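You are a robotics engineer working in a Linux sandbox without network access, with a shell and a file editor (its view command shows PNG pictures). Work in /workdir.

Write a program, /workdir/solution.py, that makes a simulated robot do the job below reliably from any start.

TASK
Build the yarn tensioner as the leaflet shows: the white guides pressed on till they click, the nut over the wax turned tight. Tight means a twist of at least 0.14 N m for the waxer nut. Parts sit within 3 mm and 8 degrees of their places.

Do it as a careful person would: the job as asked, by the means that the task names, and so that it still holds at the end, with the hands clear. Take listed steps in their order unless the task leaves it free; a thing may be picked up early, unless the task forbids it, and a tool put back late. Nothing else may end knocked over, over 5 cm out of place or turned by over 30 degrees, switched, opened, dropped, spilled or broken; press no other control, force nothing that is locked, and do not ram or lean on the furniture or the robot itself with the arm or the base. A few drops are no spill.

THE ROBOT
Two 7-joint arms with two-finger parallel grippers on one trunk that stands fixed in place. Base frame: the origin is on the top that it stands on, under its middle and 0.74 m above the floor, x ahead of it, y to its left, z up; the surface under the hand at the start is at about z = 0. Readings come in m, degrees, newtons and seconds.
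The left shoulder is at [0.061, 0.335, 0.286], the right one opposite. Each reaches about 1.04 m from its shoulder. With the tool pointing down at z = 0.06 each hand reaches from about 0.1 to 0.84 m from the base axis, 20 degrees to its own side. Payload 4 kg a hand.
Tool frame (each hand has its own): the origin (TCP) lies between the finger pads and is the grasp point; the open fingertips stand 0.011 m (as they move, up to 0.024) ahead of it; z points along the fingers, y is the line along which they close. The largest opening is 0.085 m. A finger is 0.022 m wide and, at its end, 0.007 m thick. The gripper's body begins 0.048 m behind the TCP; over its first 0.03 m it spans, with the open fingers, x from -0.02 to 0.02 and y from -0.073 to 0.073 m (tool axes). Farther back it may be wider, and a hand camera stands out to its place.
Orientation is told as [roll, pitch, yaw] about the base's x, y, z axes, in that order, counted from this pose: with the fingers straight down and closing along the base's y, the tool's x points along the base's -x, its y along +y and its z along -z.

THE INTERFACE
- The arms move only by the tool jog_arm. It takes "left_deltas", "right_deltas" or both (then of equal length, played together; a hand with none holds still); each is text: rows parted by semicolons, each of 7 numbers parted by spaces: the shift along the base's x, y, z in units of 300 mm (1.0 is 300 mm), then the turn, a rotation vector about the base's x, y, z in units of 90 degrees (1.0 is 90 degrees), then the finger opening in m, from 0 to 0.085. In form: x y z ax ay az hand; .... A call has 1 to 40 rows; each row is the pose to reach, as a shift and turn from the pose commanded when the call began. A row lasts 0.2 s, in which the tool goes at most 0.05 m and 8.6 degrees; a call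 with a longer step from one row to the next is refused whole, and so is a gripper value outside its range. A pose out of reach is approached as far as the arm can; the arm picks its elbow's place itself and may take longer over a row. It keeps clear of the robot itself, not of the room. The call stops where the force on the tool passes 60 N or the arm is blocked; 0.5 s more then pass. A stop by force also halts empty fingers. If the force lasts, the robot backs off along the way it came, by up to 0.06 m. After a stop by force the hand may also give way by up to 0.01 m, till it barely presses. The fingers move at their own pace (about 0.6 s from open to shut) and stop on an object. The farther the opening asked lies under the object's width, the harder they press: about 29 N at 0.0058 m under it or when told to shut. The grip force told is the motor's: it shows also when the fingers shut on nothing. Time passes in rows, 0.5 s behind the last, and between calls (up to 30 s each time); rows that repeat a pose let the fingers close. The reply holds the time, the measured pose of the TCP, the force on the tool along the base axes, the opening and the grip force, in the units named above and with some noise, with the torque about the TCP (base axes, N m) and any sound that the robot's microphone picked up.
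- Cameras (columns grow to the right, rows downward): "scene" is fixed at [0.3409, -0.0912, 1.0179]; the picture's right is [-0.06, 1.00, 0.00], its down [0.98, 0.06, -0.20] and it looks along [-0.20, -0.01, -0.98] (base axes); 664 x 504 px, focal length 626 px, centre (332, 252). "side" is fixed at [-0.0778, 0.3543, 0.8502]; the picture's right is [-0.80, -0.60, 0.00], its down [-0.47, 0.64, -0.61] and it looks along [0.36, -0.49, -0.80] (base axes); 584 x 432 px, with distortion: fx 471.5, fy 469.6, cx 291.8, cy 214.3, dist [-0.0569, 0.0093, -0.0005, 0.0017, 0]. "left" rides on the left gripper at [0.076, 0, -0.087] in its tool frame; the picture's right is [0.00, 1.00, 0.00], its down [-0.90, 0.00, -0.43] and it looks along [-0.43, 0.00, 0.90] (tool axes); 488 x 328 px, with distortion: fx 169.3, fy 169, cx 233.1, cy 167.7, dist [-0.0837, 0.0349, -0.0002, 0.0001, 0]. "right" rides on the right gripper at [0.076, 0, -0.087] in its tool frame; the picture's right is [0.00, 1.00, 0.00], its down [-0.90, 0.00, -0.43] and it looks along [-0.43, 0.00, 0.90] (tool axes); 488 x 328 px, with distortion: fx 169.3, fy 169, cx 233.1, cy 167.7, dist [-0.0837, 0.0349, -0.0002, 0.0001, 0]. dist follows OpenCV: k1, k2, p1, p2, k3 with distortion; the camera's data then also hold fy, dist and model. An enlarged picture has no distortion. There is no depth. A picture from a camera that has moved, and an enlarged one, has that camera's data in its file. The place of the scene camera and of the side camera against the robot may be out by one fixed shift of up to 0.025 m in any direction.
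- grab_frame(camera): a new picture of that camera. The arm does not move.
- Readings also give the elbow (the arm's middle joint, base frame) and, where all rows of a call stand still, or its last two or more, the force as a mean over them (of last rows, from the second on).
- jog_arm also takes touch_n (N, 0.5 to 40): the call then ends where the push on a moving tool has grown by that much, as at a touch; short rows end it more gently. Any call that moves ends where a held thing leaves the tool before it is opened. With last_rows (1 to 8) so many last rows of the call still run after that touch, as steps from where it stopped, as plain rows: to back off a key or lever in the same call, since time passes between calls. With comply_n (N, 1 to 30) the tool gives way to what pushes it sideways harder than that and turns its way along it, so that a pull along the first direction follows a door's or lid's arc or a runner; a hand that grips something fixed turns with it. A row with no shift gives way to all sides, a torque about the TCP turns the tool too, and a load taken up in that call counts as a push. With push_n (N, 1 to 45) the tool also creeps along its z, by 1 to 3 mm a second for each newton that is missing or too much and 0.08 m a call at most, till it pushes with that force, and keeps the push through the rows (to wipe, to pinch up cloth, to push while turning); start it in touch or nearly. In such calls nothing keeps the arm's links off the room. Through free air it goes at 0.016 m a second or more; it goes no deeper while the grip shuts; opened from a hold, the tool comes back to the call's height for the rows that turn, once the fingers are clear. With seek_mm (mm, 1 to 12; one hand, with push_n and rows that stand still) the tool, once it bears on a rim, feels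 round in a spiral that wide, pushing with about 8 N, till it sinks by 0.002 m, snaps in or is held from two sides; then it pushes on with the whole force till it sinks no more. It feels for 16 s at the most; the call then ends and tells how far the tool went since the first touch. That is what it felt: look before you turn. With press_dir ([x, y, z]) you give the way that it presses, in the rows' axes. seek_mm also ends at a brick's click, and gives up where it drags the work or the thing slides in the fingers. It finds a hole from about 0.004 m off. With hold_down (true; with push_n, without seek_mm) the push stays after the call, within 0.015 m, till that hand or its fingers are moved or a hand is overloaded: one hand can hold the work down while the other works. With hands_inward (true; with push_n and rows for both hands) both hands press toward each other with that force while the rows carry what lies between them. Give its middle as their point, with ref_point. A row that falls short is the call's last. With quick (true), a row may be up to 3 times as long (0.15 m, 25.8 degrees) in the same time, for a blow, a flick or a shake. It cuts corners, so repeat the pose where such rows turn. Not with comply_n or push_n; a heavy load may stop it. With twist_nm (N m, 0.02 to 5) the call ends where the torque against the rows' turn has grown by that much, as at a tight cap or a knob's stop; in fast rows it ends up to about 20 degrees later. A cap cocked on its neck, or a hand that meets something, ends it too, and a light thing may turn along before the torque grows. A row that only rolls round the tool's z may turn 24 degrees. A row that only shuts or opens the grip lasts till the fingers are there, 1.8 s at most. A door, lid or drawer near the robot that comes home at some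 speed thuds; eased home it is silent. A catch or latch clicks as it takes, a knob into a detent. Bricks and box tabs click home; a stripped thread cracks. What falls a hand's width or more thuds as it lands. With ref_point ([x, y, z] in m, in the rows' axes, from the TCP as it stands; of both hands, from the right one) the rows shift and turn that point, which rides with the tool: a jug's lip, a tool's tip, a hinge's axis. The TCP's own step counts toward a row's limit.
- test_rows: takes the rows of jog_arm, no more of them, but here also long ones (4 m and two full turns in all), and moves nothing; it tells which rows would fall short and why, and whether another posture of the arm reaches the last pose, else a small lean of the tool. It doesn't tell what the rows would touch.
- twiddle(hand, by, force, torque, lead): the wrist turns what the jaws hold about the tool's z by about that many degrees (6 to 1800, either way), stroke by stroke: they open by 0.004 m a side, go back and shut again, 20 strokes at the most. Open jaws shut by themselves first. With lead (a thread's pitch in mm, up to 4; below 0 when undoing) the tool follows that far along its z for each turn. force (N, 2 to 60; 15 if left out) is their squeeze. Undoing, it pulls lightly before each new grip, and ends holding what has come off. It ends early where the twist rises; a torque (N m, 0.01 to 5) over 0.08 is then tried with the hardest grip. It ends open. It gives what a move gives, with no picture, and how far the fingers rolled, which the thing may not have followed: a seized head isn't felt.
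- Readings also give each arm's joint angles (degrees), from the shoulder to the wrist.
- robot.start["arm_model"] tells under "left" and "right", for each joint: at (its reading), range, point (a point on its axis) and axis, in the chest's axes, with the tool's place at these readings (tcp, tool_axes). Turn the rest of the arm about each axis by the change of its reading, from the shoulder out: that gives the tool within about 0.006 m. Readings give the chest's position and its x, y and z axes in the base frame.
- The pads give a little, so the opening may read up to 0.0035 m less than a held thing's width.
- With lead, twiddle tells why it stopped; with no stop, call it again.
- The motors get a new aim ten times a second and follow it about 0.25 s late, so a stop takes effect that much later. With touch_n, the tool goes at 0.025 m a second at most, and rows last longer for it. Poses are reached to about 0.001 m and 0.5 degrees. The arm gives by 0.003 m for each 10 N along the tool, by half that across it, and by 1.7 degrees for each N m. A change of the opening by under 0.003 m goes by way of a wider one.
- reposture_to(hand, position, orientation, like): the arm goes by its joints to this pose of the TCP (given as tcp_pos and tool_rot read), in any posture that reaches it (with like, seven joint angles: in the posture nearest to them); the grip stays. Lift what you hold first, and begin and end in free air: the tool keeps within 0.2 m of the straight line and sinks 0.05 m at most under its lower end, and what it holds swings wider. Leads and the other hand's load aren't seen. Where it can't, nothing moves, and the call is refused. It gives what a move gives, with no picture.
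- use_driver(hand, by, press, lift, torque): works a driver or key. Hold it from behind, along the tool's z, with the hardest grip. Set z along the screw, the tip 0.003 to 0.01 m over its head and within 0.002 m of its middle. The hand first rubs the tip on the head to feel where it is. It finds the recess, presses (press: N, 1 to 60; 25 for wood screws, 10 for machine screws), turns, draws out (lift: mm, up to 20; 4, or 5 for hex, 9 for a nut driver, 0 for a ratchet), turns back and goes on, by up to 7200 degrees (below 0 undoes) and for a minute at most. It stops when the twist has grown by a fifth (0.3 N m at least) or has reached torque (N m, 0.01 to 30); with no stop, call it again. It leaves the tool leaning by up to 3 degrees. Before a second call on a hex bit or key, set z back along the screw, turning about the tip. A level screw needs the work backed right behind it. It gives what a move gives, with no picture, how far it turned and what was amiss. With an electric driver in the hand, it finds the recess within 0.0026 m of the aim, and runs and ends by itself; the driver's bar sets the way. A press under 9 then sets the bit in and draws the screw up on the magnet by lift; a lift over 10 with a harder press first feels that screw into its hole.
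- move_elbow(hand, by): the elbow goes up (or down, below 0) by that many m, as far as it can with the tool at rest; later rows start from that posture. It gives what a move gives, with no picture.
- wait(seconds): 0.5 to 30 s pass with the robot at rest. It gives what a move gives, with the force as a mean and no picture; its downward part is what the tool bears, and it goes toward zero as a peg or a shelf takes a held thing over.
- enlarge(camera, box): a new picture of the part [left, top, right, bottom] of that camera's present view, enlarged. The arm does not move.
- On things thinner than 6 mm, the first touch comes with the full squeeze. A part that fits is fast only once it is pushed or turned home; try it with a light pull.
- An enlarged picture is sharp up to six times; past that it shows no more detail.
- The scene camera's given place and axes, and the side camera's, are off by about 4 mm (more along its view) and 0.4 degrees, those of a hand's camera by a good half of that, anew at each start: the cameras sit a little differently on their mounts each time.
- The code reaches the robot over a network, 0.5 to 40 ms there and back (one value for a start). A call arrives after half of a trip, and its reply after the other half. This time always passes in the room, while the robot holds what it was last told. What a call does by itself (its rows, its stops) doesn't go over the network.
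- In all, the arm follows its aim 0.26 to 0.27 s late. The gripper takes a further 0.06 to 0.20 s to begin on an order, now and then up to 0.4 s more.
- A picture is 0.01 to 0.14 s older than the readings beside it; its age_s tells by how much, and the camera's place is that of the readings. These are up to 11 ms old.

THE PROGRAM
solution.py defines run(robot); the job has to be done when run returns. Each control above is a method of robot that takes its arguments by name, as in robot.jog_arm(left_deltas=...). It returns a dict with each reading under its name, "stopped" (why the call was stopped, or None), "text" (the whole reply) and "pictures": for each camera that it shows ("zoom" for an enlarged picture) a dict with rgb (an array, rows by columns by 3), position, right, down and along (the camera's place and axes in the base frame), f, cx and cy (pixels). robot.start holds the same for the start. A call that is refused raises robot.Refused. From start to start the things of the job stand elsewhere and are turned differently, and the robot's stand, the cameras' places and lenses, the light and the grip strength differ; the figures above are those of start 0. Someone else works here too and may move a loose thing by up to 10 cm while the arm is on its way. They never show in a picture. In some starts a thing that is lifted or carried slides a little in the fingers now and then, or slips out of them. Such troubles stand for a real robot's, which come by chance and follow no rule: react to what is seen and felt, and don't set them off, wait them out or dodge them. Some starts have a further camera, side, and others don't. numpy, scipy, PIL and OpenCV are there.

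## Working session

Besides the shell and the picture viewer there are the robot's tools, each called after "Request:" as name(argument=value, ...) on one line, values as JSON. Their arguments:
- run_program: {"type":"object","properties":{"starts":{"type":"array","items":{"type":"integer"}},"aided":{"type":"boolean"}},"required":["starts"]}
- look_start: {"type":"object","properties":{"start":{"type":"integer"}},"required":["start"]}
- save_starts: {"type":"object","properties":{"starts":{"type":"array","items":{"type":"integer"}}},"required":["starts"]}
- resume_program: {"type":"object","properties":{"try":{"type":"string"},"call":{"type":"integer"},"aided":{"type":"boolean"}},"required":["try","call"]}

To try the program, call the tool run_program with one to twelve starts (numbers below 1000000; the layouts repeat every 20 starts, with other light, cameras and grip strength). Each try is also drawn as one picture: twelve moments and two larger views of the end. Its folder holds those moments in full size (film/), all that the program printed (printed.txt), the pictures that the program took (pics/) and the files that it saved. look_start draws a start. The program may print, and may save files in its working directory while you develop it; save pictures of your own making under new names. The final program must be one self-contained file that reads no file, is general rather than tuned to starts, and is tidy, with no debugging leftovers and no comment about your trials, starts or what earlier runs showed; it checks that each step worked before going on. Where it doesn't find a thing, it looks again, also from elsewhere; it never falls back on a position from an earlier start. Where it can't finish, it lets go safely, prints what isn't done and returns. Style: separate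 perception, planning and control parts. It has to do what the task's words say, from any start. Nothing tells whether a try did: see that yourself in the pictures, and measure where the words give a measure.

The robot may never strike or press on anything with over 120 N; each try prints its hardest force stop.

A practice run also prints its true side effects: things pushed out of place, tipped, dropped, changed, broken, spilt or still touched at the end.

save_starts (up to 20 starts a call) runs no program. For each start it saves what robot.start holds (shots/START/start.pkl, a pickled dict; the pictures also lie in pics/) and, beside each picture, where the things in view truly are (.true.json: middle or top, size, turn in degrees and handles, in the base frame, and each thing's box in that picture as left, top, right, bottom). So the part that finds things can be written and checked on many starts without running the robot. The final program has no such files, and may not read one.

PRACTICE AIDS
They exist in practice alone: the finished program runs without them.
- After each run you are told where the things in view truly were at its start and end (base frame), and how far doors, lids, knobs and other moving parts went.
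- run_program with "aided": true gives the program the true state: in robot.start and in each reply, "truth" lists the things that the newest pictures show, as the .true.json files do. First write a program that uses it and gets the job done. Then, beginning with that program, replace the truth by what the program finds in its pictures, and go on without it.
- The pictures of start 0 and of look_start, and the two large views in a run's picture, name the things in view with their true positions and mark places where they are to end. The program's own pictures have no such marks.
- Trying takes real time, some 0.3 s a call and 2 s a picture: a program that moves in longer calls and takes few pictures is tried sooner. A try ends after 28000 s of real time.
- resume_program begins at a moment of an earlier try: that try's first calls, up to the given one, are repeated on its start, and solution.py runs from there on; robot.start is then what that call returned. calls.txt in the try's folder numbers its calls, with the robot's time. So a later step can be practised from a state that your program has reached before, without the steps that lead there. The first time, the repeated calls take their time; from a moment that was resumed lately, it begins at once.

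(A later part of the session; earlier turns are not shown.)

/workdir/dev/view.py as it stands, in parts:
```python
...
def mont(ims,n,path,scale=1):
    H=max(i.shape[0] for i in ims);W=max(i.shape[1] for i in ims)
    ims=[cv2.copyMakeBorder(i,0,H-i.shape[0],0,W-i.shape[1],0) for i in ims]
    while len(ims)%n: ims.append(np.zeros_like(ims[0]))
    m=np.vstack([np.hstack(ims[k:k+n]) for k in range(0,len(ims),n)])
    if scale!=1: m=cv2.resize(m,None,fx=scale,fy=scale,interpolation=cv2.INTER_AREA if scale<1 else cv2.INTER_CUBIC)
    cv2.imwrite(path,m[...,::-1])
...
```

```bash
cd /workdir; python - <<'E'
import re
for l in open('runs/007_start4/log.txt'):
    l=l.rstrip()
    if l.startswith(' plan'): continue
    l=re.sub(r'\[(-?[\d.]+, ){6}-?[\d.]+\] ','',l)
    if 'TEXT' in l: l=l[:420]
    print(l)
E
```

```text
repost left t 6.4 err [-0.2 -0.2  0.1] 0.1 [0.3, 1.0, 0.0] w 0.0853 0.0 None
repost right t 14.1 err [ 0.1 -0.3 -0.1] 0.2 [-0.6, 0.0, 0.2] w 0.0852 0.0 None
GUIDE
go right t 16.9 err [-1.3  0.8  0.5] 0.3 [0.7, 0.4, 1.3] w 0.0336 0.1 None
move right t 18.7 err [0.9 1.  0.5] 0.2 [0.0, 0.2, 0.4] w 0.0336 0.1 None
move right t 20.1 err [0.2 0.4 0.4] 0.2 [0.3, 0.2, -0.4] w 0.0336 0.1 None
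move right t 21.6 err [0.1 0.  0. ] 0.0 [0.6, -0.6, 0.2] w 0.0175 17.7 None
move right t 22.8 err [-0.4  0.3  1. ] 0.0 [0.1, -0.2, 0.2] w 0.0175 17.1 None
go right t 24.9 err [ 0.4 -1.1 -1.8] 0.5 [0.0, 0.3, -0.4] w 0.0175 17.4 None
move right t 26.1 err [-0.7  1.8  1.5] 0.3 [-1.1, 0.8, -0.6] w 0.0175 17.5 None
move right t 27.1 err [ 1.3 -0.4 -0.7] 0.4 [0.3, -0.4, -0.5] w 0.0175 17.7 None
move right t 28.5 err [-0.4  0.   0. ] 0.5 [0.2, 0.0, -1.3] w 0.0175 17.3 None
    foot z 35.0 [0.0, -0.01, 0.03]
move right t 29.8 err [0.1 0.2 0.5] 0.6 [-0.6, 2.3, 2.2] w 0.0175 17.2 None
    foot z 32.5 [0.12, 0.03, -0.02]
move right t 31.2 err [0.6 0.8 1.7] 0.3 [-0.2, 2.3, 4.3] w 0.0175 17.3 None
    foot z 30.7 [0.18, 0.05, 0.03]
move right t 32.8 err [ 0.3 -0.1 -1.3] 0.4 [0.9, 4.0, 1.4] w 0.0173 17.2 None
    foot z 24.7 [0.14, 0.0, -0.04]
move right t 33.9 err [ 0.2  0.2 -0.9] 0.5 [1.1, 3.2, 0.0] w 0.0173 17.9 None
    foot z 22.1 [0.13, -0.07, 0.0]
move right t 35.3 err [ 0.2 -0.3  1. ] 0.4 [0.3, 3.4, 3.3] w 0.0173 17.1 None
    foot z 21.0 [0.1, -0.04, -0.01]
move right t 36.5 err [-0.3 -0.1  3.7] 0.6 [0.7, 2.0, 0.9] w 0.0173 17.8 stopped in row 3 (right hand): the force on the tool changed by as much as was asked; the commanded pose now lies on the row's line, as far along as the tool got
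    foot z 20.7 [0.06, -0.06, -0.02]
   TEXT time_s: 36.5 | left_tcp_pos: [0.2599, 0.4498, 0.3401] | left_tool_rot: [0.1, -0.1, 179.9] | left_ft_force: [0.6, -0.5, -0.8] | left_moment: [-0.01, 0.01, 0.02] | left_gripper_width: 0.0853 | left_grip_force: 0.0 | left_joint angles: | left_elbow: [-0.0085, 0.293, 0.699] | right_tcp_pos: [0.3147, -0.2061, 0.0687] | right_tool_rot: [0.5, 0.0, -90.4] | right_ft_force: [0.7, 2.0, 0.9] | right_moment: [0.06, -0.06
move right t 38.3 err [ 0.3 -0.1 -0.2] 0.7 [1.0, 3.2, 7.5] w 0.0173 17.0 None
 push 8 20.5
   TEXT time_s: 38.3 | left_tcp_pos: [0.2599, 0.4498, 0.3401] | left_tool_rot: [0.1, 0.0, 179.9] | left_ft_force: [1.0, -0.5, -0.3] | left_mean force: [0.0, -0.05, 0.09] | left_moment: [-0.02, 0.03, -0.02] | left_gripper_width: 0.0853 | left_grip_force: 0.1 | left_joint angles: | left_elbow: [-0.0085, 0.293, 0.699] | right_tcp_pos: [0.315, -0.2062, 0.0685] | right_tool_rot: [0.1, 0.2, -89.9] | right_ft_force: [1.0, 3
move right t 40.1 err [0.1 0.1 0.1] 0.1 [-0.5, 3.1, 13.5] w 0.0173 17.6 None
 push 15 20.6
   TEXT time_s: 40.1 | left_tcp_pos: [0.2599, 0.4498, 0.3401] | left_tool_rot: [0.1, 0.0, 179.9] | left_ft_force: [0.3, 0.1, -0.5] | left_mean force: [-0.08, -0.16, -0.03] | left_moment: [-0.03, -0.02, 0.02] | left_gripper_width: 0.0853 | left_grip_force: 0.2 | left_joint angles: | left_elbow: [-0.0085, 0.293, 0.699] | right_tcp_pos: [0.3151, -0.2061, 0.0686] | right_tool_rot: [0.1, 0.1, -89.9] | right_ft_force: [-0.
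move right t 41.8 err [ 0.1  0.5 -5.1] 0.1 [-2.3, 2.9, 22.0] w 0.0173 17.2 None
 push 25 15.5
   TEXT time_s: 41.8 | left_tcp_pos: [0.2599, 0.4498, 0.3401] | left_tool_rot: [0.1, 0.0, 179.9] | left_ft_force: [-0.5, -0.1, -0.4] | left_mean force: [-0.13, 0.12, -0.2] | left_moment: [0.0, -0.02, -0.01] | left_gripper_width: 0.0853 | left_grip_force: 0.0 | left_joint angles: | left_elbow: [-0.0085, 0.293, 0.699] | right_tcp_pos: [0.3152, -0.2056, 0.0635] | right_tool_rot: [0.2, 0.2, -89.9] | right_ft_force: [-2.3
move right t 44.2 err [0.  0.2 0. ] 0.0 [-0.4, -0.8, -0.4] w 0.0303 0.1 None
move right t 45.1 err [-1.9 -3.  -6.8] 0.6 [-0.2, -0.4, 0.0] w 0.0303 0.1 None
DISC
go right t 47.4 err [ 0.2  1.7 -1.1] 0.4 [0.3, 0.3, 0.1] w 0.0565 0.1 None
move right t 49.2 err [ 0.8 -2.  -0.3] 0.2 [-0.1, -0.6, 0.0] w 0.0565 0.1 None
move right t 50.6 err [-1.3  0.8 -0.5] 0.2 [0.1, -0.3, 1.0] w 0.0565 0.1 None
move right t 52.3 err [0.1 0.  0.1] 0.1 [0.8, -0.8, -0.4] w 0.0396 23.3 None
move right t 53.7 err [0.2 1.3 0.2] 0.1 [-0.6, -0.2, -0.1] w 0.0396 23.3 None
go right t 55.6 err [ 0.5 -0.8  1.3] 0.4 [-0.2, 0.7, -0.4] w 0.0396 23.3 None
move right t 56.6 err [-0.3  0.6 -0.7] 0.4 [0.3, 0.2, -0.3] w 0.0396 23.4 None
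move right t 57.6 err [-0.5  0.4 -0.3] 0.3 [0.4, 1.0, -0.4] w 0.0396 23.3 None
move right t 59.0 err [ 0.4 -0.9  0.5] 0.4 [0.1, 1.0, -0.6] w 0.0396 23.6 None
    foot z 66.5 [0.02, -0.03, -0.02]
move right t 60.4 err [ 0.6  0.2 -0.3] 0.4 [-0.4, 0.5, -0.5] w 0.0396 23.5 None
    foot z 62.7 [-0.02, -0.01, 0.01]
move right t 61.7 err [-0.6  0.2  0.5] 0.6 [0.7, 0.2, -0.3] w 0.0396 23.5 None
    foot z 60.5 [-0.03, 0.01, -0.02]
move right t 63.1 err [ 0.  -0.7 -0.3] 0.4 [0.1, 0.6, -0.1] w 0.0396 23.8 None
    foot z 56.7 [0.0, -0.03, -0.02]
move right t 64.4 err [-0.6  0.3  0.5] 0.3 [-1.4, -1.3, 0.5] w 0.0396 24.1 None
    foot z 54.5 [-0.03, 0.0, 0.03]
move right t 65.8 err [-0.7 -0.5  2.7] 0.4 [-0.3, -1.2, -0.1] w 0.0396 23.4 stopped in row 4 (right hand): the force on the tool changed by as much as was asked; the commanded pose now lies on the row's line, as far along as the tool got
    foot z 53.7 [0.0, -0.03, 0.01]
   TEXT time_s: 65.8 | left_tcp_pos: [0.2599, 0.4497, 0.3401] | left_tool_rot: [0.1, -0.1, 179.9] | left_ft_force: [-0.3, -0.2, -0.3] | left_mean force: [0.71, 0.58, 0.54] | left_moment: [0.01, 0.02, 0.03] | left_gripper_width: 0.0853 | left_grip_force: 0.0 | left_joint angles: | left_elbow: [-0.0091, 0.2935, 0.6983] | right_tcp_pos: [0.3158, -0.0205, 0.0792] | right_tool_rot: [-0.1, 0.2, -90.3] | right_ft_force: [-0
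move right t 66.7 err [ 0.1  0.  -0.1] 0.0 [-0.1, -0.4, 0.1] w 0.0516 0.1 None
move right t 67.7 err [-0.9  0.5 -0.5] 0.0 [0.0, -0.4, -0.7] w 0.0516 0.1 None
CUP
go right t 69.0 err [-0.8  0.9  0. ] 0.4 [0.2, -0.6, -0.8] w 0.0555 0.1 None
move right t 71.3 err [1.9 0.1 1.3] 0.4 [0.2, -0.6, 0.0] w 0.0555 0.1 None
move right t 72.7 err [-0.4 -1.8 -0.3] 0.4 [-0.3, 0.7, -0.7] w 0.0555 0.1 None
move right t 74.3 err [0.  0.  0.1] 0.1 [-0.1, 1.1, 0.0] w 0.0391 23.3 None
move right t 75.7 err [ 0.3  0.8 -0.4] 0.1 [0.2, -0.1, 0.1] w 0.0391 22.9 None
go right t 76.9 err [ 0.5 -1.7 -0.9] 0.4 [-1.1, -0.9, -0.3] w 0.0391 23.4 None
move right t 77.8 err [-0.5 -0.3  1.2] 0.3 [0.7, -0.4, 0.3] w 0.0391 23.2 None
move right t 78.8 err [-0.1  0.7 -0.7] 0.2 [-0.5, -1.3, -0.2] w 0.0391 23.7 None
move right t 80.7 err [ 0.2  2.2 31.3] 0.2 [0.5, -1.0, 0.4] w 0.0389 21.9 stopped in row 6 (right hand): the force on the tool changed by as much as was asked; the commanded pose now lies on the row's line, as far along as the tool got
    foot z 62.2 [-0.01, -0.02, 0.02]
   TEXT time_s: 80.7 | left_tcp_pos: [0.26, 0.4497, 0.3401] | left_tool_rot: [0.1, -0.1, 179.9] | left_ft_force: [-0.2, -0.1, 0.2] | left_moment: [-0.01, 0.02, 0.04] | left_gripper_width: 0.0853 | left_grip_force: 0.0 | left_joint angles: | left_elbow: [-0.0091, 0.2935, 0.6983] | right_tcp_pos: [0.3152, -0.0178, 0.0877] | right_tool_rot: [0.1, 0.2, -90.0] | right_ft_force: [0.5, -1.0, 0.4] | right_moment: [-0.01, -0.
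move right t 81.6 err [-0.9 -1.   0.1] 0.0 [0.3, -0.9, 0.0] w 0.0522 0.0 None
move right t 82.6 err [0.5 1.  0.3] 0.0 [0.2, -0.8, 0.3] w 0.0522 0.1 None
BLUE
go right t 84.6 err [-0.2 -0.9 -0.9] 0.3 [-0.1, 0.2, 0.5] w 0.038 0.0 None
move right t 86.4 err [-1.1 -0.1  0.9] 0.2 [-0.7, 1.0, -0.4] w 0.038 0.1 None
move right t 87.8 err [ 0.9  0.1 -0.3] 0.5 [-0.2, 0.3, -0.5] w 0.038 0.0 None
move right t 89.5 err [-0.1  0.  -0.2] 0.0 [0.1, -0.8, 0.2] w 0.0208 23.2 None
move right t 90.6 err [-0.3 -0.4  2. ] 0.0 [-0.4, -0.3, -0.7] w 0.0208 24.0 None
go right t 92.6 err [-0.2  1.3 -1.5] 0.2 [-0.1, 0.1, -0.6] w 0.0208 23.5 None
move right t 93.6 err [ 0.5 -0.6 -0.3] 0.2 [0.2, -0.3, -0.4] w 0.0208 23.4 None
move right t 94.5 err [-0.6 -0.2 -0.4] 0.6 [0.3, -0.2, -0.1] w 0.0208 23.7 None
move right t 99.2 err [0.8 0.1 0.2] 0.2 [0.5, 0.6, -1.0] w 0.0208 23.9 None
    foot z 34.1 [0.03, 0.01, -0.02]
move right t 100.1 err [ 0.   0.3 -0.3] 0.3 [-1.4, -0.1, -0.3] w 0.0344 0.1 None
move right t 101.1 err [-0.2 -1.9  0.8] 0.1 [0.3, -0.4, 0.1] w 0.0344 0.0 None
WAX
go right t 102.5 err [-0.9  0.2 -1.8] 0.2 [0.2, -0.2, -0.1] w 0.0545 0.0 None
move right t 104.3 err [-0.1  0.3  0.6] 0.2 [-0.7, -0.4, -0.6] w 0.0545 0.0 None
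move right t 105.7 err [0.1 0.7 1.5] 0.5 [0.8, -0.5, 6.2] w 0.0549 0.7 None
move right t 106.9 err [-0.2 -0.4 -2. ] 0.4 [1.4, 0.0, 0.5] w 0.0295 0.0 None
move right t 108.4 err [ 0.5 -1.1  1.6] 0.2 [1.2, -0.9, 0.9] w 0.0295 0.1 None
go right t 109.8 err [ 0.7  1.4 -2.1] 0.5 [0.1, 0.2, 0.0] w 0.0295 0.0 None
move right t 110.7 err [-1.6  0.3  0.4] 0.5 [-0.3, -0.6, -0.1] w 0.0295 0.0 None
move right t 111.7 err [ 0.3 -0.7  0.6] 0.3 [0.0, 0.9, 0.1] w 0.0295 0.0 None
move right t 113.1 err [1.  0.5 0. ] 0.1 [-0.4, 0.5, 0.2] w 0.0295 0.2 None
    foot z 63.0 [-0.03, -0.01, -0.02]
move right t 114.5 err [-0.5 -0.5  0.6] 0.1 [-0.7, 0.0, -0.6] w 0.0295 0.1 None
    foot z 60.6 [0.02, 0.0, 0.0]
move right t 115.8 err [ 0.  -0.2  0.4] 0.1 [-0.5, 0.4, 0.7] w 0.0295 0.1 None
    foot z 57.4 [0.0, 0.0, 0.02]
move right t 117.2 err [0.7 0.8 0. ] 0.1 [-0.1, -0.1, 0.9] w 0.0295 0.1 None
    foot z 54.0 [0.02, 0.0, -0.01]
move right t 118.6 err [ 0.3 -0.1 -0.5] 0.6 [0.3, -0.7, 0.3] w 0.0295 0.0 None
    foot z 50.5 [-0.02, 0.04, 0.02]
move right t 119.9 err [0.1 0.1 0.7] 0.1 [0.7, 0.9, 0.5] w 0.0295 0.0 None
    foot z 48.7 [-0.05, -0.03, 0.02]
move right t 121.3 err [-0.4  0.2  0.6] 0.1 [0.1, 0.3, 0.2] w 0.0295 0.0 None
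    foot z 45.6 [-0.04, 0.0, 0.02]
move right t 122.7 err [ 0.  -0.8 -0.9] 0.1 [-0.2, 0.4, -0.6] w 0.0295 0.1 None
    foot z 41.1 [0.0, 0.02, -0.02]
move right t 124.0 err [0.  1.  0.5] 0.1 [-0.8, -0.5, -0.2] w 0.0295 0.0 None
    foot z 39.5 [-0.03, 0.06, -0.05]
move right t 125.4 err [-0.5 -0.9 -0.5] 0.6 [-0.1, -0.2, -0.8] w 0.0295 0.0 None
    foot z 35.5 [0.03, -0.01, 0.0]
move right t 126.8 err [0.3 0.3 0.4] 0.1 [-0.9, -0.6, -0.1] w 0.0295 0.0 None
    foot z 33.4 [-0.03, -0.01, 0.01]
move right t 128.1 err [ 0.6  0.5 -0.3] 0.1 [-0.2, -0.5, -0.7] w 0.0295 0.0 None
    foot z 29.7 [-0.02, 0.02, 0.03]
move right t 129.5 err [-0.9 -0.7 -1.1] 0.1 [0.0, -0.9, -0.2] w 0.0295 0.0 None
    foot z 25.9 [0.02, 0.02, -0.01]
move right t 130.9 err [0.2 0.4 1.2] 0.1 [-0.4, 0.7, -0.4] w 0.0295 0.0 None
    foot z 25.2 [0.0, -0.02, 0.02]
move right t 132.4 err [ 0.2  0.4 -0.2] 0.3 [0.0, -0.7, -0.3] w 0.0295 0.0 None
    foot z 20.8 [0.0, -0.03, 0.0]
move right t 133.4 err [0.  0.1 0. ] 0.0 [0.3, -0.5, -0.1] w 0.0497 0.0 None
move right t 134.6 err [ 1.6  0.5 -0.1] 0.1 [0.6, -0.2, 0.3] w 0.0497 0.0 None
COVER
go right t 137.4 err [-1.7 -1.2  0.5] 0.2 [-0.2, 1.3, 0.2] w 0.0497 0.0 None
move right t 139.2 err [-0.5  0.4 -0.1] 0.2 [-0.8, -0.3, 0.6] w 0.0497 0.1 None
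move right t 140.6 err [ 0.7 -0.6  0.2] 0.2 [0.3, -0.1, -0.5] w 0.0497 0.1 None
move right t 142.1 err [0.  0.2 0.3] 0.1 [-0.6, -0.2, 0.1] w 0.0335 23.4 None
move right t 143.5 err [-2.3  1.1 -0.5] 0.0 [-0.2, -0.1, -0.4] w 0.0335 23.0 None
go right t 146.1 err [ 2.  -0.8  1. ] 0.3 [0.0, 0.6, 1.0] w 0.0335 23.8 None
move right t 147.0 err [-0.7 -0.9 -0.8] 0.3 [0.2, -0.9, -0.5] w 0.0335 23.5 None
move right t 148.0 err [ 0.7  0.1 -0.6] 0.2 [0.6, 0.1, 0.0] w 0.0335 23.5 None
move right t 150.2 err [ 0.8  0.1 17.2] 0.2 [0.0, 0.3, -0.4] w 0.0335 23.8 stopped in row 8 (right hand): the force on the tool changed by as much as was asked; the commanded pose now lies on the row's line, as far along as the tool got
    foot z 56.1 [-0.02, 0.0, -0.01]
   TEXT time_s: 150.2 | left_tcp_pos: [0.2599, 0.4498, 0.3401] | left_tool_rot: [0.1, -0.1, 179.9] | left_ft_force: [0.4, -0.8, -0.6] | left_moment: [0.01, 0.0, -0.01] | left_gripper_width: 0.0853 | left_grip_force: 0.1 | left_joint angles: | left_elbow: [-0.009, 0.2947, 0.698] | right_tcp_pos: [0.3158, -0.1519, 0.0816] | right_tool_rot: [0.2, 0.1, -90.0] | right_ft_force: [0.0, 0.3, -0.4] | right_moment: [-0.02, 0.0
move right t 151.2 err [-0.8  0.4  0. ] 0.0 [0.8, 0.0, 0.8] w 0.0467 0.0 None
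move right t 152.2 err [ 0.5 -0.1  1. ] 0.1 [-0.6, 0.0, 0.2] w 0.0467 0.1 None
NUT
go right t 154.8 err [-0.1  0.2 -0.8] 0.4 [0.0, -0.9, -0.4] w 0.0427 0.1 None
move right t 156.6 err [-0.9  0.   0.4] 0.2 [0.2, 0.0, -0.8] w 0.0427 0.1 None
move right t 158.0 err [ 0.3 -0.7 -0.9] 0.2 [-0.7, 0.2, -0.3] w 0.0427 0.1 None
move right t 159.7 err [0.3 0.  0.1] 0.4 [0.0, 0.6, 0.9] w 0.0268 23.7 None
move right t 160.8 err [0.1 1.4 1.6] 0.1 [-0.3, -0.2, -0.2] w 0.0268 23.2 None
go right t 163.4 err [-1.5 -0.4 -2.1] 0.2 [-0.3, -0.5, -0.5] w 0.0268 23.5 None
move right t 164.4 err [ 0.4 -0.3 -0.8] 0.1 [0.6, -0.9, -0.8] w 0.0268 23.2 None
move right t 165.4 err [ 0.6 -0.2  1. ] 0.1 [0.2, 0.0, -0.3] w 0.0268 22.8 None
move right t 167.0 err [ 0.5 -0.4  0.1] 0.1 [0.5, 0.1, -0.6] w 0.0268 23.5 None
    foot z 63.1 [0.0, 0.01, 0.02]
move right t 168.2 err [ 0.8  1.7 -0.1] 0.1 [1.0, 0.0, -0.7] w 0.0268 23.2 stopped in row 3 (right hand): the force on the tool changed by as much as was asked; the commanded pose now lies on the row's line, as far along as the tool got
    foot z 59.9 [-0.03, -0.03, 0.0]
   TEXT time_s: 168.2 | left_tcp_pos: [0.2599, 0.4497, 0.3401] | left_tool_rot: [0.1, -0.1, 179.9] | left_ft_force: [0.5, 0.2, 0.4] | left_moment: [-0.03, 0.0, -0.01] | left_gripper_width: 0.0853 | left_grip_force: 0.0 | left_joint angles: | left_elbow: [-0.0116, 0.2936, 0.6988] | right_tcp_pos: [0.3158, -0.1503, 0.0869] | right_tool_rot: [0.0, 0.1, -90.1] | right_ft_force: [1.0, 0.0, -0.7] | right_moment: [-0.03, -0
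   TEXT time_s: 217.6 | left_tcp_pos: [0.2599, 0.4497, 0.3401] | left_tool_rot: [0.1, -0.1, 179.9] | left_ft_force: [-0.5, 0.6, -0.5] | left_mean force: [0.07, -0.24, 0.07] | left_moment: [0.0, 0.04, 0.01] | left_gripper_width: 0.0853 | left_grip_force: 0.0 | left_joint angles: | left_elbow: [-0.0116, 0.2936, 0.6988] | right_tcp_pos: [0.3156, -0.1508, 0.0846] | right_tool_rot: [0.3, 0.1, 90.1] | right_ft_force: [0.5,
    foot z 57.6 217.6
   TEXT time_s: 276.5 | left_tcp_pos: [0.2599, 0.4497, 0.3401] | left_tool_rot: [0.1, -0.1, 179.9] | left_ft_force: [-0.2, 0.2, -0.5] | left_mean force: [0.05, -0.14, -0.04] | left_moment: [-0.01, -0.03, 0.02] | left_gripper_width: 0.0853 | left_grip_force: 0.1 | left_joint angles: | left_elbow: [-0.0116, 0.2936, 0.6988] | right_tcp_pos: [0.3158, -0.1503, 0.0825] | right_tool_rot: [0.8, 0.4, 90.1] | right_ft_force: [
    foot z 55.5 276.5
   TEXT time_s: 330.8 | left_tcp_pos: [0.2599, 0.4497, 0.3401] | left_tool_rot: [0.1, -0.1, 179.9] | left_ft_force: [0.3, 0.2, -0.8] | left_mean force: [0.11, -0.11, 0.03] | left_moment: [-0.01, 0.0, 0.01] | left_gripper_width: 0.0853 | left_grip_force: 0.0 | left_joint angles: | left_elbow: [-0.0116, 0.2936, 0.6988] | right_tcp_pos: [0.3158, -0.1499, 0.081] | right_tool_rot: [1.1, 0.7, 110.7] | right_ft_force: [0.8,
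    foot z 54.0 330.8
move right t 332.1 err [ 0.   0.  -0.1] 0.0 [-0.5, -0.4, 0.1] w 0.0397 0.0 None
move right t 333.1 err [ 0.2 -0.3  1.4] 0.1 [0.2, 1.1, 0.2] w 0.0397 0.1 None
```

```bash
cd /workdir; cat > tmp/v1.py <<'E'
exec(open('/workdir/dev/view.py').read())
L,T=pickle.load(open('runs/007_start4/log.pkl','rb'))
print([l['tag'] for l in L])
mont([l['pic']['rgb'] for l in L],5,'tmp/a.png',0.7)
E
python tmp/v1.py
```

```text
['over', 'done', 'over', 'done', 'over', 'done', 'over', 'done', 'over', 'done', 'over', 'done', 'over', 'nut', 'nut', 'nut', 'done']
```

View /workdir/tmp/a.png

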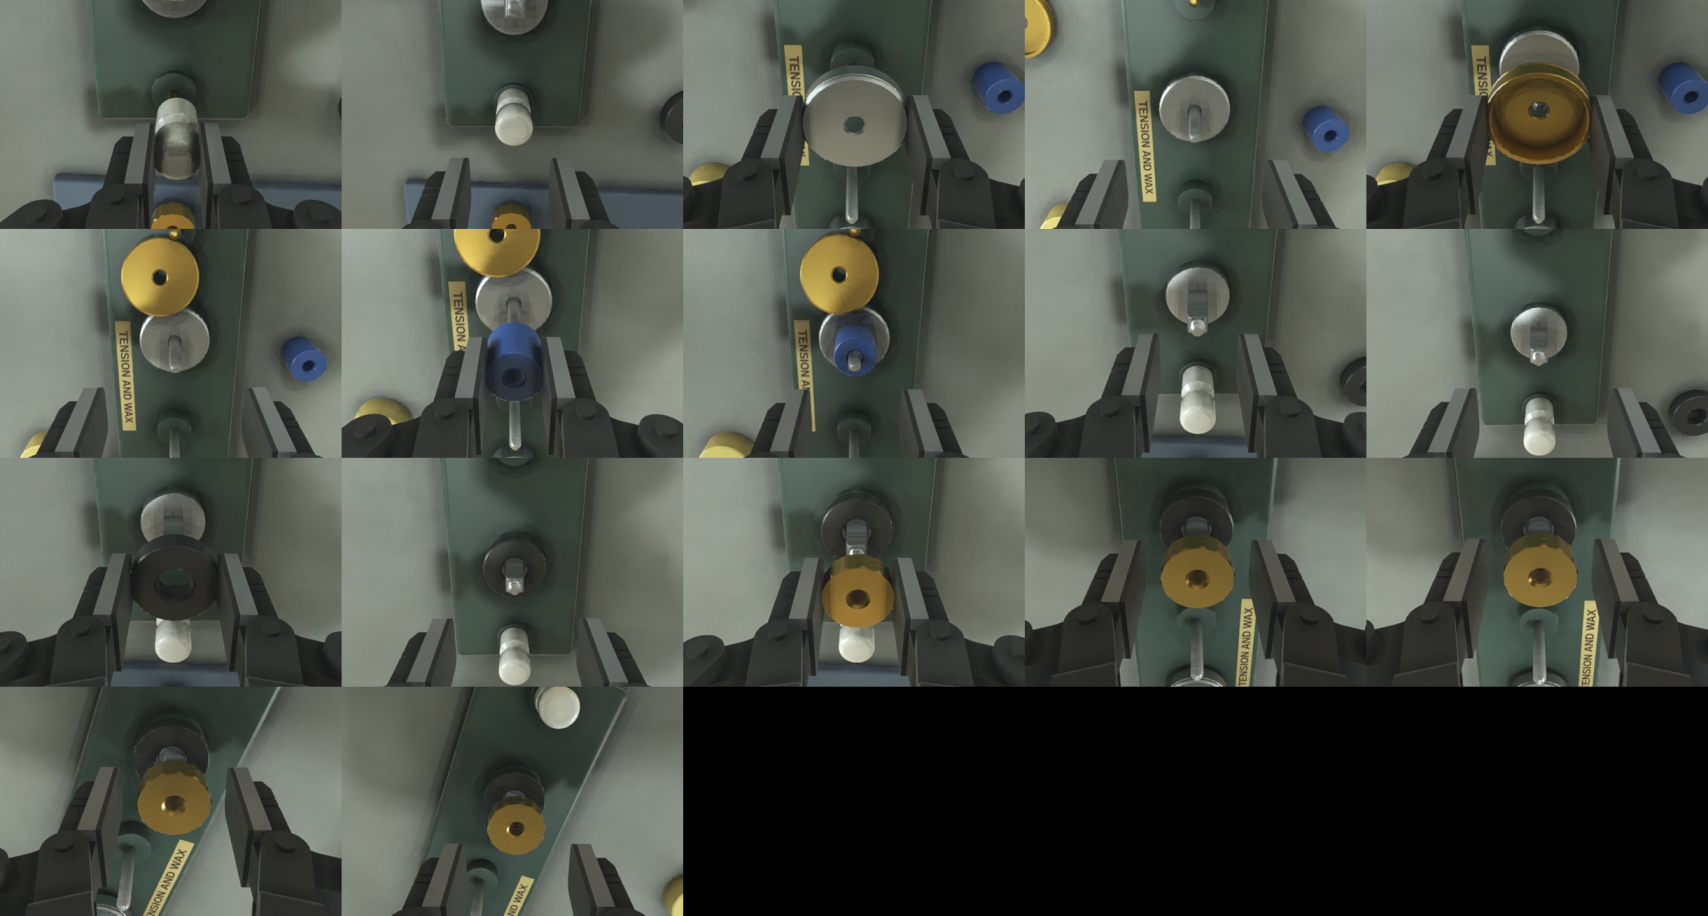

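```bash
cd /workdir; grep TEXT runs/007_start4/log.txt | sed 's/.*right_tcp_pos/P/' | cut -c1-700; grep -n -i -E "twiddle|push_n|click" runs/007_start4/calls.txt | cut -c1-600; ls runs/007_start4
```

```text
P: [0.3147, -0.2061, 0.0687] | right_tool_rot: [0.5, 0.0, -90.4] | right_ft_force: [0.7, 2.0, 0.9] | right_moment: [0.06, -0.06, -0.02] | right_gripper_width: 0.0173 | right_grip_force: 17.8 | right_joint angles: [10.0, 25.4, -20.5, 134.8, 23.6, 22.6, 39.1] | right_elbow: [0.2362, -0.3042, 0.6669] | right joints allow a turn about the tool's z of: [320.0, -190.0] | chest position: [0.0, 0.0001, 0.2859] | chest axes: [[1.0, 0.0, 0.0], [0.0, 1.0, 0.0], [0.0, 0.0, 1.0]] | stopped in row 3 (right hand): the force on the tool changed by as much as was asked; the command
P: [0.315, -0.2062, 0.0685] | right_tool_rot: [0.1, 0.2, -89.9] | right_ft_force: [1.0, 3.2, 7.5] | right_mean force: [0.89, 3.21, 7.04] | right_moment: [0.07, -0.05, 0.01] | right_gripper_width: 0.0173 | right_grip_force: 17.0 | right_joint angles: [9.1, 25.6, -21.1, 134.6, 23.3, 22.8, 40.1] | right_elbow: [0.2395, -0.3067, 0.6653] | right joints allow a turn about the tool's z of: [320.0, -190.0] | chest position: [0.0, 0.0001, 0.2859] | chest axes: [[1.0, 0.0, 0.0001], [0.0, 1.0, -0.0001], [-0.0001, 0.0001, 1.0]]
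P: [0.3151, -0.2061, 0.0686] | right_tool_rot: [0.1, 0.1, -89.9] | right_ft_force: [-0.5, 3.1, 13.5] | right_mean force: [-0.33, 2.47, 13.9] | right_moment: [0.0, 0.04, 0.01] | right_gripper_width: 0.0173 | right_grip_force: 17.6 | right_joint angles: [9.2, 25.6, -21.0, 134.5, 23.4, 22.9, 40.0] | right_elbow: [0.2397, -0.3087, 0.6675] | right joints allow a turn about the tool's z of: [320.0, -190.0] | chest position: [0.0, 0.0001, 0.2859] | chest axes: [[1.0, 0.0, 0.0001], [0.0, 1.0, -0.0001], [-0.0001, 0.0001, 1.0]]
P: [0.3152, -0.2056, 0.0635] | right_tool_rot: [0.2, 0.2, -89.9] | right_ft_force: [-2.3, 2.9, 22.0] | right_mean force: [-1.94, 3.47, 20.4] | right_moment: [0.06, 0.08, 0.01] | right_gripper_width: 0.0173 | right_grip_force: 17.2 | right_joint angles: [10.0, 26.5, -20.1, 134.8, 24.2, 21.7, 39.2] | right_elbow: [0.2439, -0.3032, 0.6612] | right joints allow a turn about the tool's z of: [320.0, -190.0] | chest position: [-0.0001, 0.0001, 0.2859] | chest axes: [[1.0, 0.0, 0.0002], [0.0, 1.0, -0.0001], [-0.0002, 0.0001, 1.0]] | 
P: [0.3158, -0.0205, 0.0792] | right_tool_rot: [-0.1, 0.2, -90.3] | right_ft_force: [-0.3, -1.2, -0.1] | right_mean force: [-4.7, -2.53, 6.79] | right_moment: [0.0, -0.03, 0.01] | right_gripper_width: 0.0396 | right_grip_force: 23.4 | right_joint angles: [33.7, 34.0, -23.2, 112.6, 20.9, 37.5, 19.7] | right_elbow: [0.2541, -0.2067, 0.6364] | right joints allow a turn about the tool's z of: [280.0, -200.0] | chest position: [0.0, 0.0001, 0.2859] | chest axes: [[1.0, 0.0, 0.0], [0.0, 1.0, 0.0], [0.0, 0.0, 1.0]] | stopped in row 
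P: [0.3152, -0.0178, 0.0877] | right_tool_rot: [0.1, 0.2, -90.0] | right_ft_force: [0.5, -1.0, 0.4] | right_moment: [-0.01, -0.02, 0.02] | right_gripper_width: 0.0389 | right_grip_force: 21.9 | right_joint angles: [42.4, 31.2, -11.3, 112.3, 9.6, 37.2, 30.3] | right_elbow: [0.2241, -0.188, 0.6467] | right joints allow a turn about the tool's z of: [280.0, -200.0] | chest position: [0.0, 0.0001, 0.2859] | chest axes: [[1.0, 0.0, 0.0], [0.0, 1.0, 0.0], [0.0, 0.0, 1.0]] | stopped in row 6 (right hand): the force on the tool changed by as much as was asked; the commande
P: [0.3158, -0.1519, 0.0816] | right_tool_rot: [0.2, 0.1, -90.0] | right_ft_force: [0.0, 0.3, -0.4] | right_moment: [-0.02, 0.0, -0.01] | right_gripper_width: 0.0335 | right_grip_force: 23.8 | right_joint angles: [27.1, 24.1, -9.8, 129.3, 8.9, 26.9, 46.1] | right_elbow: [0.2138, -0.2555, 0.669] | right joints allow a turn about the tool's z of: [300.0, -190.0] | chest position: [0.0, 0.0001, 0.2859] | chest axes: [[1.0, 0.0, 0.0], [0.0, 1.0, 0.0], [0.0, 0.0, 1.0]] | stopped in row 8 (right hand): the force on the tool changed by as much as was asked; the commanded 
P: [0.3158, -0.1503, 0.0869] | right_tool_rot: [0.0, 0.1, -90.1] | right_ft_force: [1.0, 0.0, -0.7] | right_moment: [-0.03, -0.03, 0.0] | right_gripper_width: 0.0268 | right_grip_force: 23.2 | right_joint angles: [27.8, 23.4, -9.0, 128.6, 7.3, 28.4, 47.5] | right_elbow: [0.2062, -0.2572, 0.6684] | right joints allow a turn about the tool's z of: [310.0, -200.0] | chest position: [0.0, 0.0001, 0.2859] | chest axes: [[1.0, 0.0, 0.0], [0.0, 1.0, 0.0], [0.0, 0.0, 1.0]] | stopped in row 3 (right hand): the force on the tool changed by as much as was asked; the commande
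P: [0.3156, -0.1508, 0.0846] | right_tool_rot: [0.3, 0.1, 90.1] | right_ft_force: [0.5, 0.0, 0.3] | right_mean force: [0.02, -0.21, 0.01] | right_moment: [0.0, 0.05, -0.01] | right_gripper_width: 0.0407 | right_grip_force: 0.1 | right_joint angles: [62.4, 26.2, 36.5, 129.7, -29.3, 32.5, -93.4] | right_elbow: [0.1519, -0.1648, 0.6617] | chest position: [0.0, 0.0001, 0.2859] | chest axes: [[1.0, 0.0, 0.0], [0.0, 1.0, 0.0], [0.0, 0.0, 1.0]] | fingers rolled: 720.0 | strokes: 5
P: [0.3158, -0.1503, 0.0825] | right_tool_rot: [0.8, 0.4, 90.1] | right_ft_force: [0.3, -0.1, 0.7] | right_mean force: [0.15, 0.09, 0.01] | right_moment: [0.04, -0.02, -0.04] | right_gripper_width: 0.0403 | right_grip_force: 0.0 | right_joint angles: [61.9, 26.7, 35.9, 129.3, -29.0, 32.9, -93.7] | right_elbow: [0.1533, -0.1644, 0.6615] | chest position: [0.0, 0.0001, 0.2859] | chest axes: [[1.0, 0.0, 0.0], [0.0, 1.0, 0.0], [0.0, 0.0, 1.0]] | fingers rolled: 720.0 | strokes: 6
P: [0.3158, -0.1499, 0.081] | right_tool_rot: [1.1, 0.7, 110.7] | right_ft_force: [0.8, -0.4, 0.2] | right_mean force: [0.01, -0.01, -0.01] | right_moment: [0.01, 0.0, 0.04] | right_gripper_width: 0.0403 | right_grip_force: 0.1 | right_joint angles: [55.7, 25.6, 26.7, 128.8, -21.2, 31.0, -82.1] | right_elbow: [0.169, -0.1836, 0.6628] | chest position: [0.0, 0.0001, 0.2859] | chest axes: [[1.0, 0.0, 0.0], [0.0, 1.0, 0.0], [0.0, 0.0, 1.0]] | fingers rolled: 575.0 | strokes: 6 | stopped: the twist at the wrist rose to the torque
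127:127 217.6 s twiddle
129:129 276.5 s twiddle
131:131 330.8 s twiddle
calls.txt
film
film.png
log.pkl
log.txt
pics
printed.txt
solution.py
```

View /workdir/runs/007_start4/film.png

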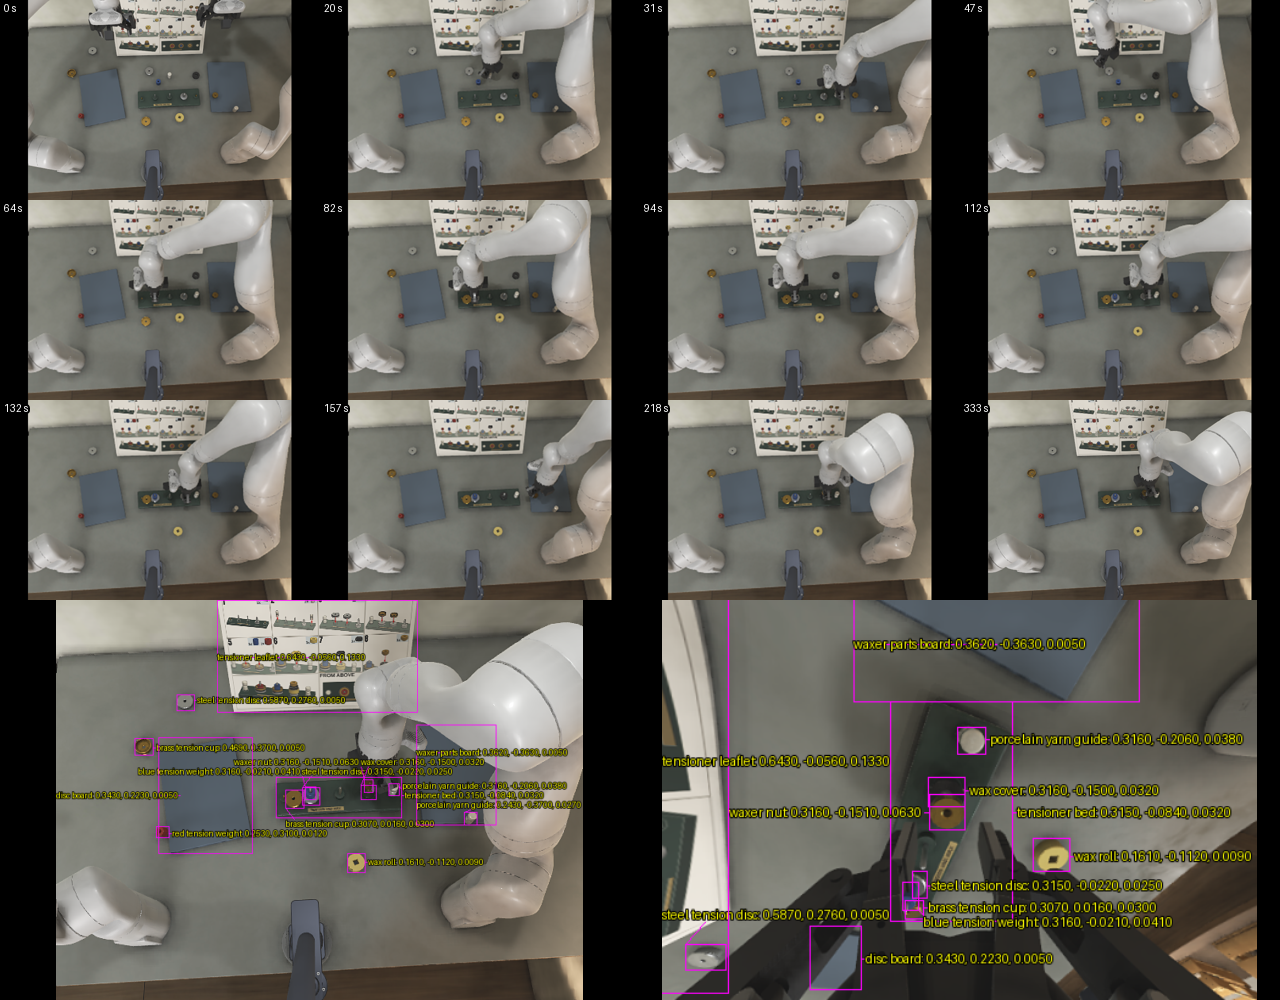

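```bash
cd /workdir; grep TEXT runs/007_start4/log.txt | sed 's/.*chest axes/C/' | cut -c1-300; sed -n 1,20p runs/007_start4/calls.txt; cat runs/007_start4/printed.txt
```

```text
C: [[1.0, 0.0, 0.0], [0.0, 1.0, 0.0], [0.0, 0.0, 1.0]] | stopped in row 3 (right hand): the force on the tool changed by as much as was asked; the command
C: [[1.0, 0.0, 0.0001], [0.0, 1.0, -0.0001], [-0.0001, 0.0001, 1.0]]
C: [[1.0, 0.0, 0.0001], [0.0, 1.0, -0.0001], [-0.0001, 0.0001, 1.0]]
C: [[1.0, 0.0, 0.0002], [0.0, 1.0, -0.0001], [-0.0002, 0.0001, 1.0]] | 
C: [[1.0, 0.0, 0.0], [0.0, 1.0, 0.0], [0.0, 0.0, 1.0]] | stopped in row 
C: [[1.0, 0.0, 0.0], [0.0, 1.0, 0.0], [0.0, 0.0, 1.0]] | stopped in row 6 (right hand): the force on the tool changed by as much as was asked; the commande
C: [[1.0, 0.0, 0.0], [0.0, 1.0, 0.0], [0.0, 0.0, 1.0]] | stopped in row 8 (right hand): the force on the tool changed by as much as was asked; the commanded 
C: [[1.0, 0.0, 0.0], [0.0, 1.0, 0.0], [0.0, 0.0, 1.0]] | stopped in row 3 (right hand): the force on the tool changed by as much as was asked; the commande
C: [[1.0, 0.0, 0.0], [0.0, 1.0, 0.0], [0.0, 0.0, 1.0]] | fingers rolled: 720.0 | strokes: 5
C: [[1.0, 0.0, 0.0], [0.0, 1.0, 0.0], [0.0, 0.0, 1.0]] | fingers rolled: 720.0 | strokes: 6
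C: [[1.0, 0.0, 0.0], [0.0, 1.0, 0.0], [0.0, 0.0, 1.0]] | fingers rolled: 575.0 | strokes: 6 | stopped: the twist at the wrist rose to the torque
1 6.4 s reposture_to
2 14.1 s reposture_to
3 16.9 s jog_arm
4 17.8 s move_elbow
5 18.7 s jog_arm
6 20.1 s jog_arm
7 21.6 s jog_arm
8 22.8 s jog_arm
9 24.9 s jog_arm
10 26.1 s jog_arm
11 27.1 s jog_arm
12 27.1 s enlarge
13 28.5 s jog_arm
14 29.8 s jog_arm
15 31.2 s jog_arm
16 32.8 s jog_arm
17 33.9 s jog_arm
18 35.3 s jog_arm
19 36.5 s jog_arm
20 38.3 s jog_arm
```

```bash
cd /workdir; cat > dev/ex6.py <<'E'
def run(robot):
    h='right'; f=open('log.txt','w')
    import builtins; pr=builtins.print; builtins.print=lambda *a,**k:(pr(*a,file=f),f.flush())
    S=dict(w=0.010)
    def jog(ds,**kw):
        rows=";".join(" ".join(f"{x:.6f}" for x in [*(np.array(d)*1e-3/0.3),0,0,0,S['w']]) for d in ds)
        r=robot.jog_arm(right_deltas=rows,**kw); return r
    def tail(r): return r['text'].split('chest axes')[1].split('\n',1)[1:]
    for n in (8,14,17,20,25):
        r=jog([[0,0,0]]*5,push_n=n); print(n,r['right_tcp_pos'],r['right_mean force'],tail(r),[k for k in r if 'right' not in k and 'left' not in k])
    S['w']=0.03; jog([[0,0,0]]); r=jog([[0,0,30],[0,0,60],[0,0,90]])
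    cmd=np.array(r['right_tcp_pos'])*1e3
    def st(ds,tag='',**kw):
        nonlocal cmd
        r=jog(ds,**kw); cmd=cmd+ds[-1]; print(tag,ds[-1],len(ds),r['time_s'],np.round(np.array(r['right_tcp_pos'])*1e3-cmd,1),r['right_tool_rot'],r['right_joint angles']); return r
    for i in range(3): st([[0,0,0]]*3,'hold')
    for d in([.3,0,0],[-.3,0,0],[0,.3,0],[0,-.3,0],[0,0,-1],[0,0,1]):
        for i in range(6): st([d],'step')
    for i in range(4): st([[0,0,-2*k] for k in range(1,11)],'down'); st([[0,0,0]]*2,'hold')
    for i in range(4): st([[0,0,2*k] for k in range(1,11)],'up')
    for i in range(8): st([[0,0,-2*k] for k in range(1,6)],'downtouch',touch_n=5)
    for i in range(2): st([[0,0,20],[0,0,40]],'up')
    for i in range(6): st([[20*(-1)**i,0,0]],'x20'); st([[0,0,0]],'hold')
E
cat dev/a_geometry.py dev/c_kin.py dev/xbase.py dev/ex6.py > solution.py
```

```text
(no output)
```

Request:
resume_program(try="007_start4", call=19, aided=true)

```text
start 4: the program ran to its end; ended at 126 s after 80 calls; force stops 0; side effects: none; picture: runs/008_start4/film.png
truly, at the start (base frame, m): tensioner bed middle [0.315, -0.082, 0.032], turned -90.0 degrees; steel tension disc middle [0.587, 0.276, 0.005], turned -114.0 degrees; brass tension cup middle [0.469, 0.37, 0.005], turned 146.0 degrees; red tension weight middle [0.253, 0.31, 0.012], turned 89.0 degrees; steel tension disc middle [0.46, 0.001, 0.005], turned 98.0 degrees; brass tension cup middle [0.214, 0.025, 0.005], turned 140.0 degrees; blue tension weight middle [0.397, -0.039, 0.012], turned 118.0 degrees; wax roll middle [0.222, -0.124, 0.009], turned 155.0 degrees; wax cover middle [0.425, -0.219, 0.005], turned 147.0 degrees; porcelain yarn guide middle [0.243, -0.37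, 0.027], turned 110.0 degrees; porcelain yarn guide middle [0.426, -0.093, 0.018], turned -31.0 degrees; waxer nut middle [0.315, -0.292, 0.017], turned -154.0 degrees; tensioner leaflet middle [0.643, -0.056, 0.133], turned -91.0 degrees; waxer parts board middle [0.362, -0.363, 0.005], turned -93.0 degrees; disc board middle [0.343, 0.223, 0.005], turned -80.0 degrees
truly, at the end (base frame, m): tensioner bed middle [0.315, -0.082, 0.032], turned -90.0 degrees; steel tension disc middle [0.587, 0.276, 0.005], turned -114.0 degrees; brass tension cup middle [0.469, 0.37, 0.005], turned 146.0 degrees; red tension weight middle [0.253, 0.31, 0.012], turned 89.0 degrees; steel tension disc middle [0.46, 0.001, 0.005], turned 98.0 degrees; brass tension cup middle [0.214, 0.025, 0.005], turned 140.0 degrees; blue tension weight middle [0.397, -0.039, 0.012], turned 118.0 degrees; wax roll middle [0.222, -0.124, 0.009], turned 155.0 degrees; wax cover middle [0.425, -0.219, 0.005], turned 147.0 degrees; porcelain yarn guide middle [0.243, -0.37, 0.027], turned 110.0 degrees; porcelain yarn guide middle [0.315, -0.204, 0.038], turned 15.0 degrees; waxer nut middle [0.315, -0.292, 0.017], turned -154.0 degrees; waxer parts board middle [0.362, -0.363, 0.005], turned -93.0 degrees; tensioner leaflet middle [0.643, -0.056, 0.133], turned -91.0 degrees; disc board middle [0.343, 0.223, 0.005], turned -80.0 degrees
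```

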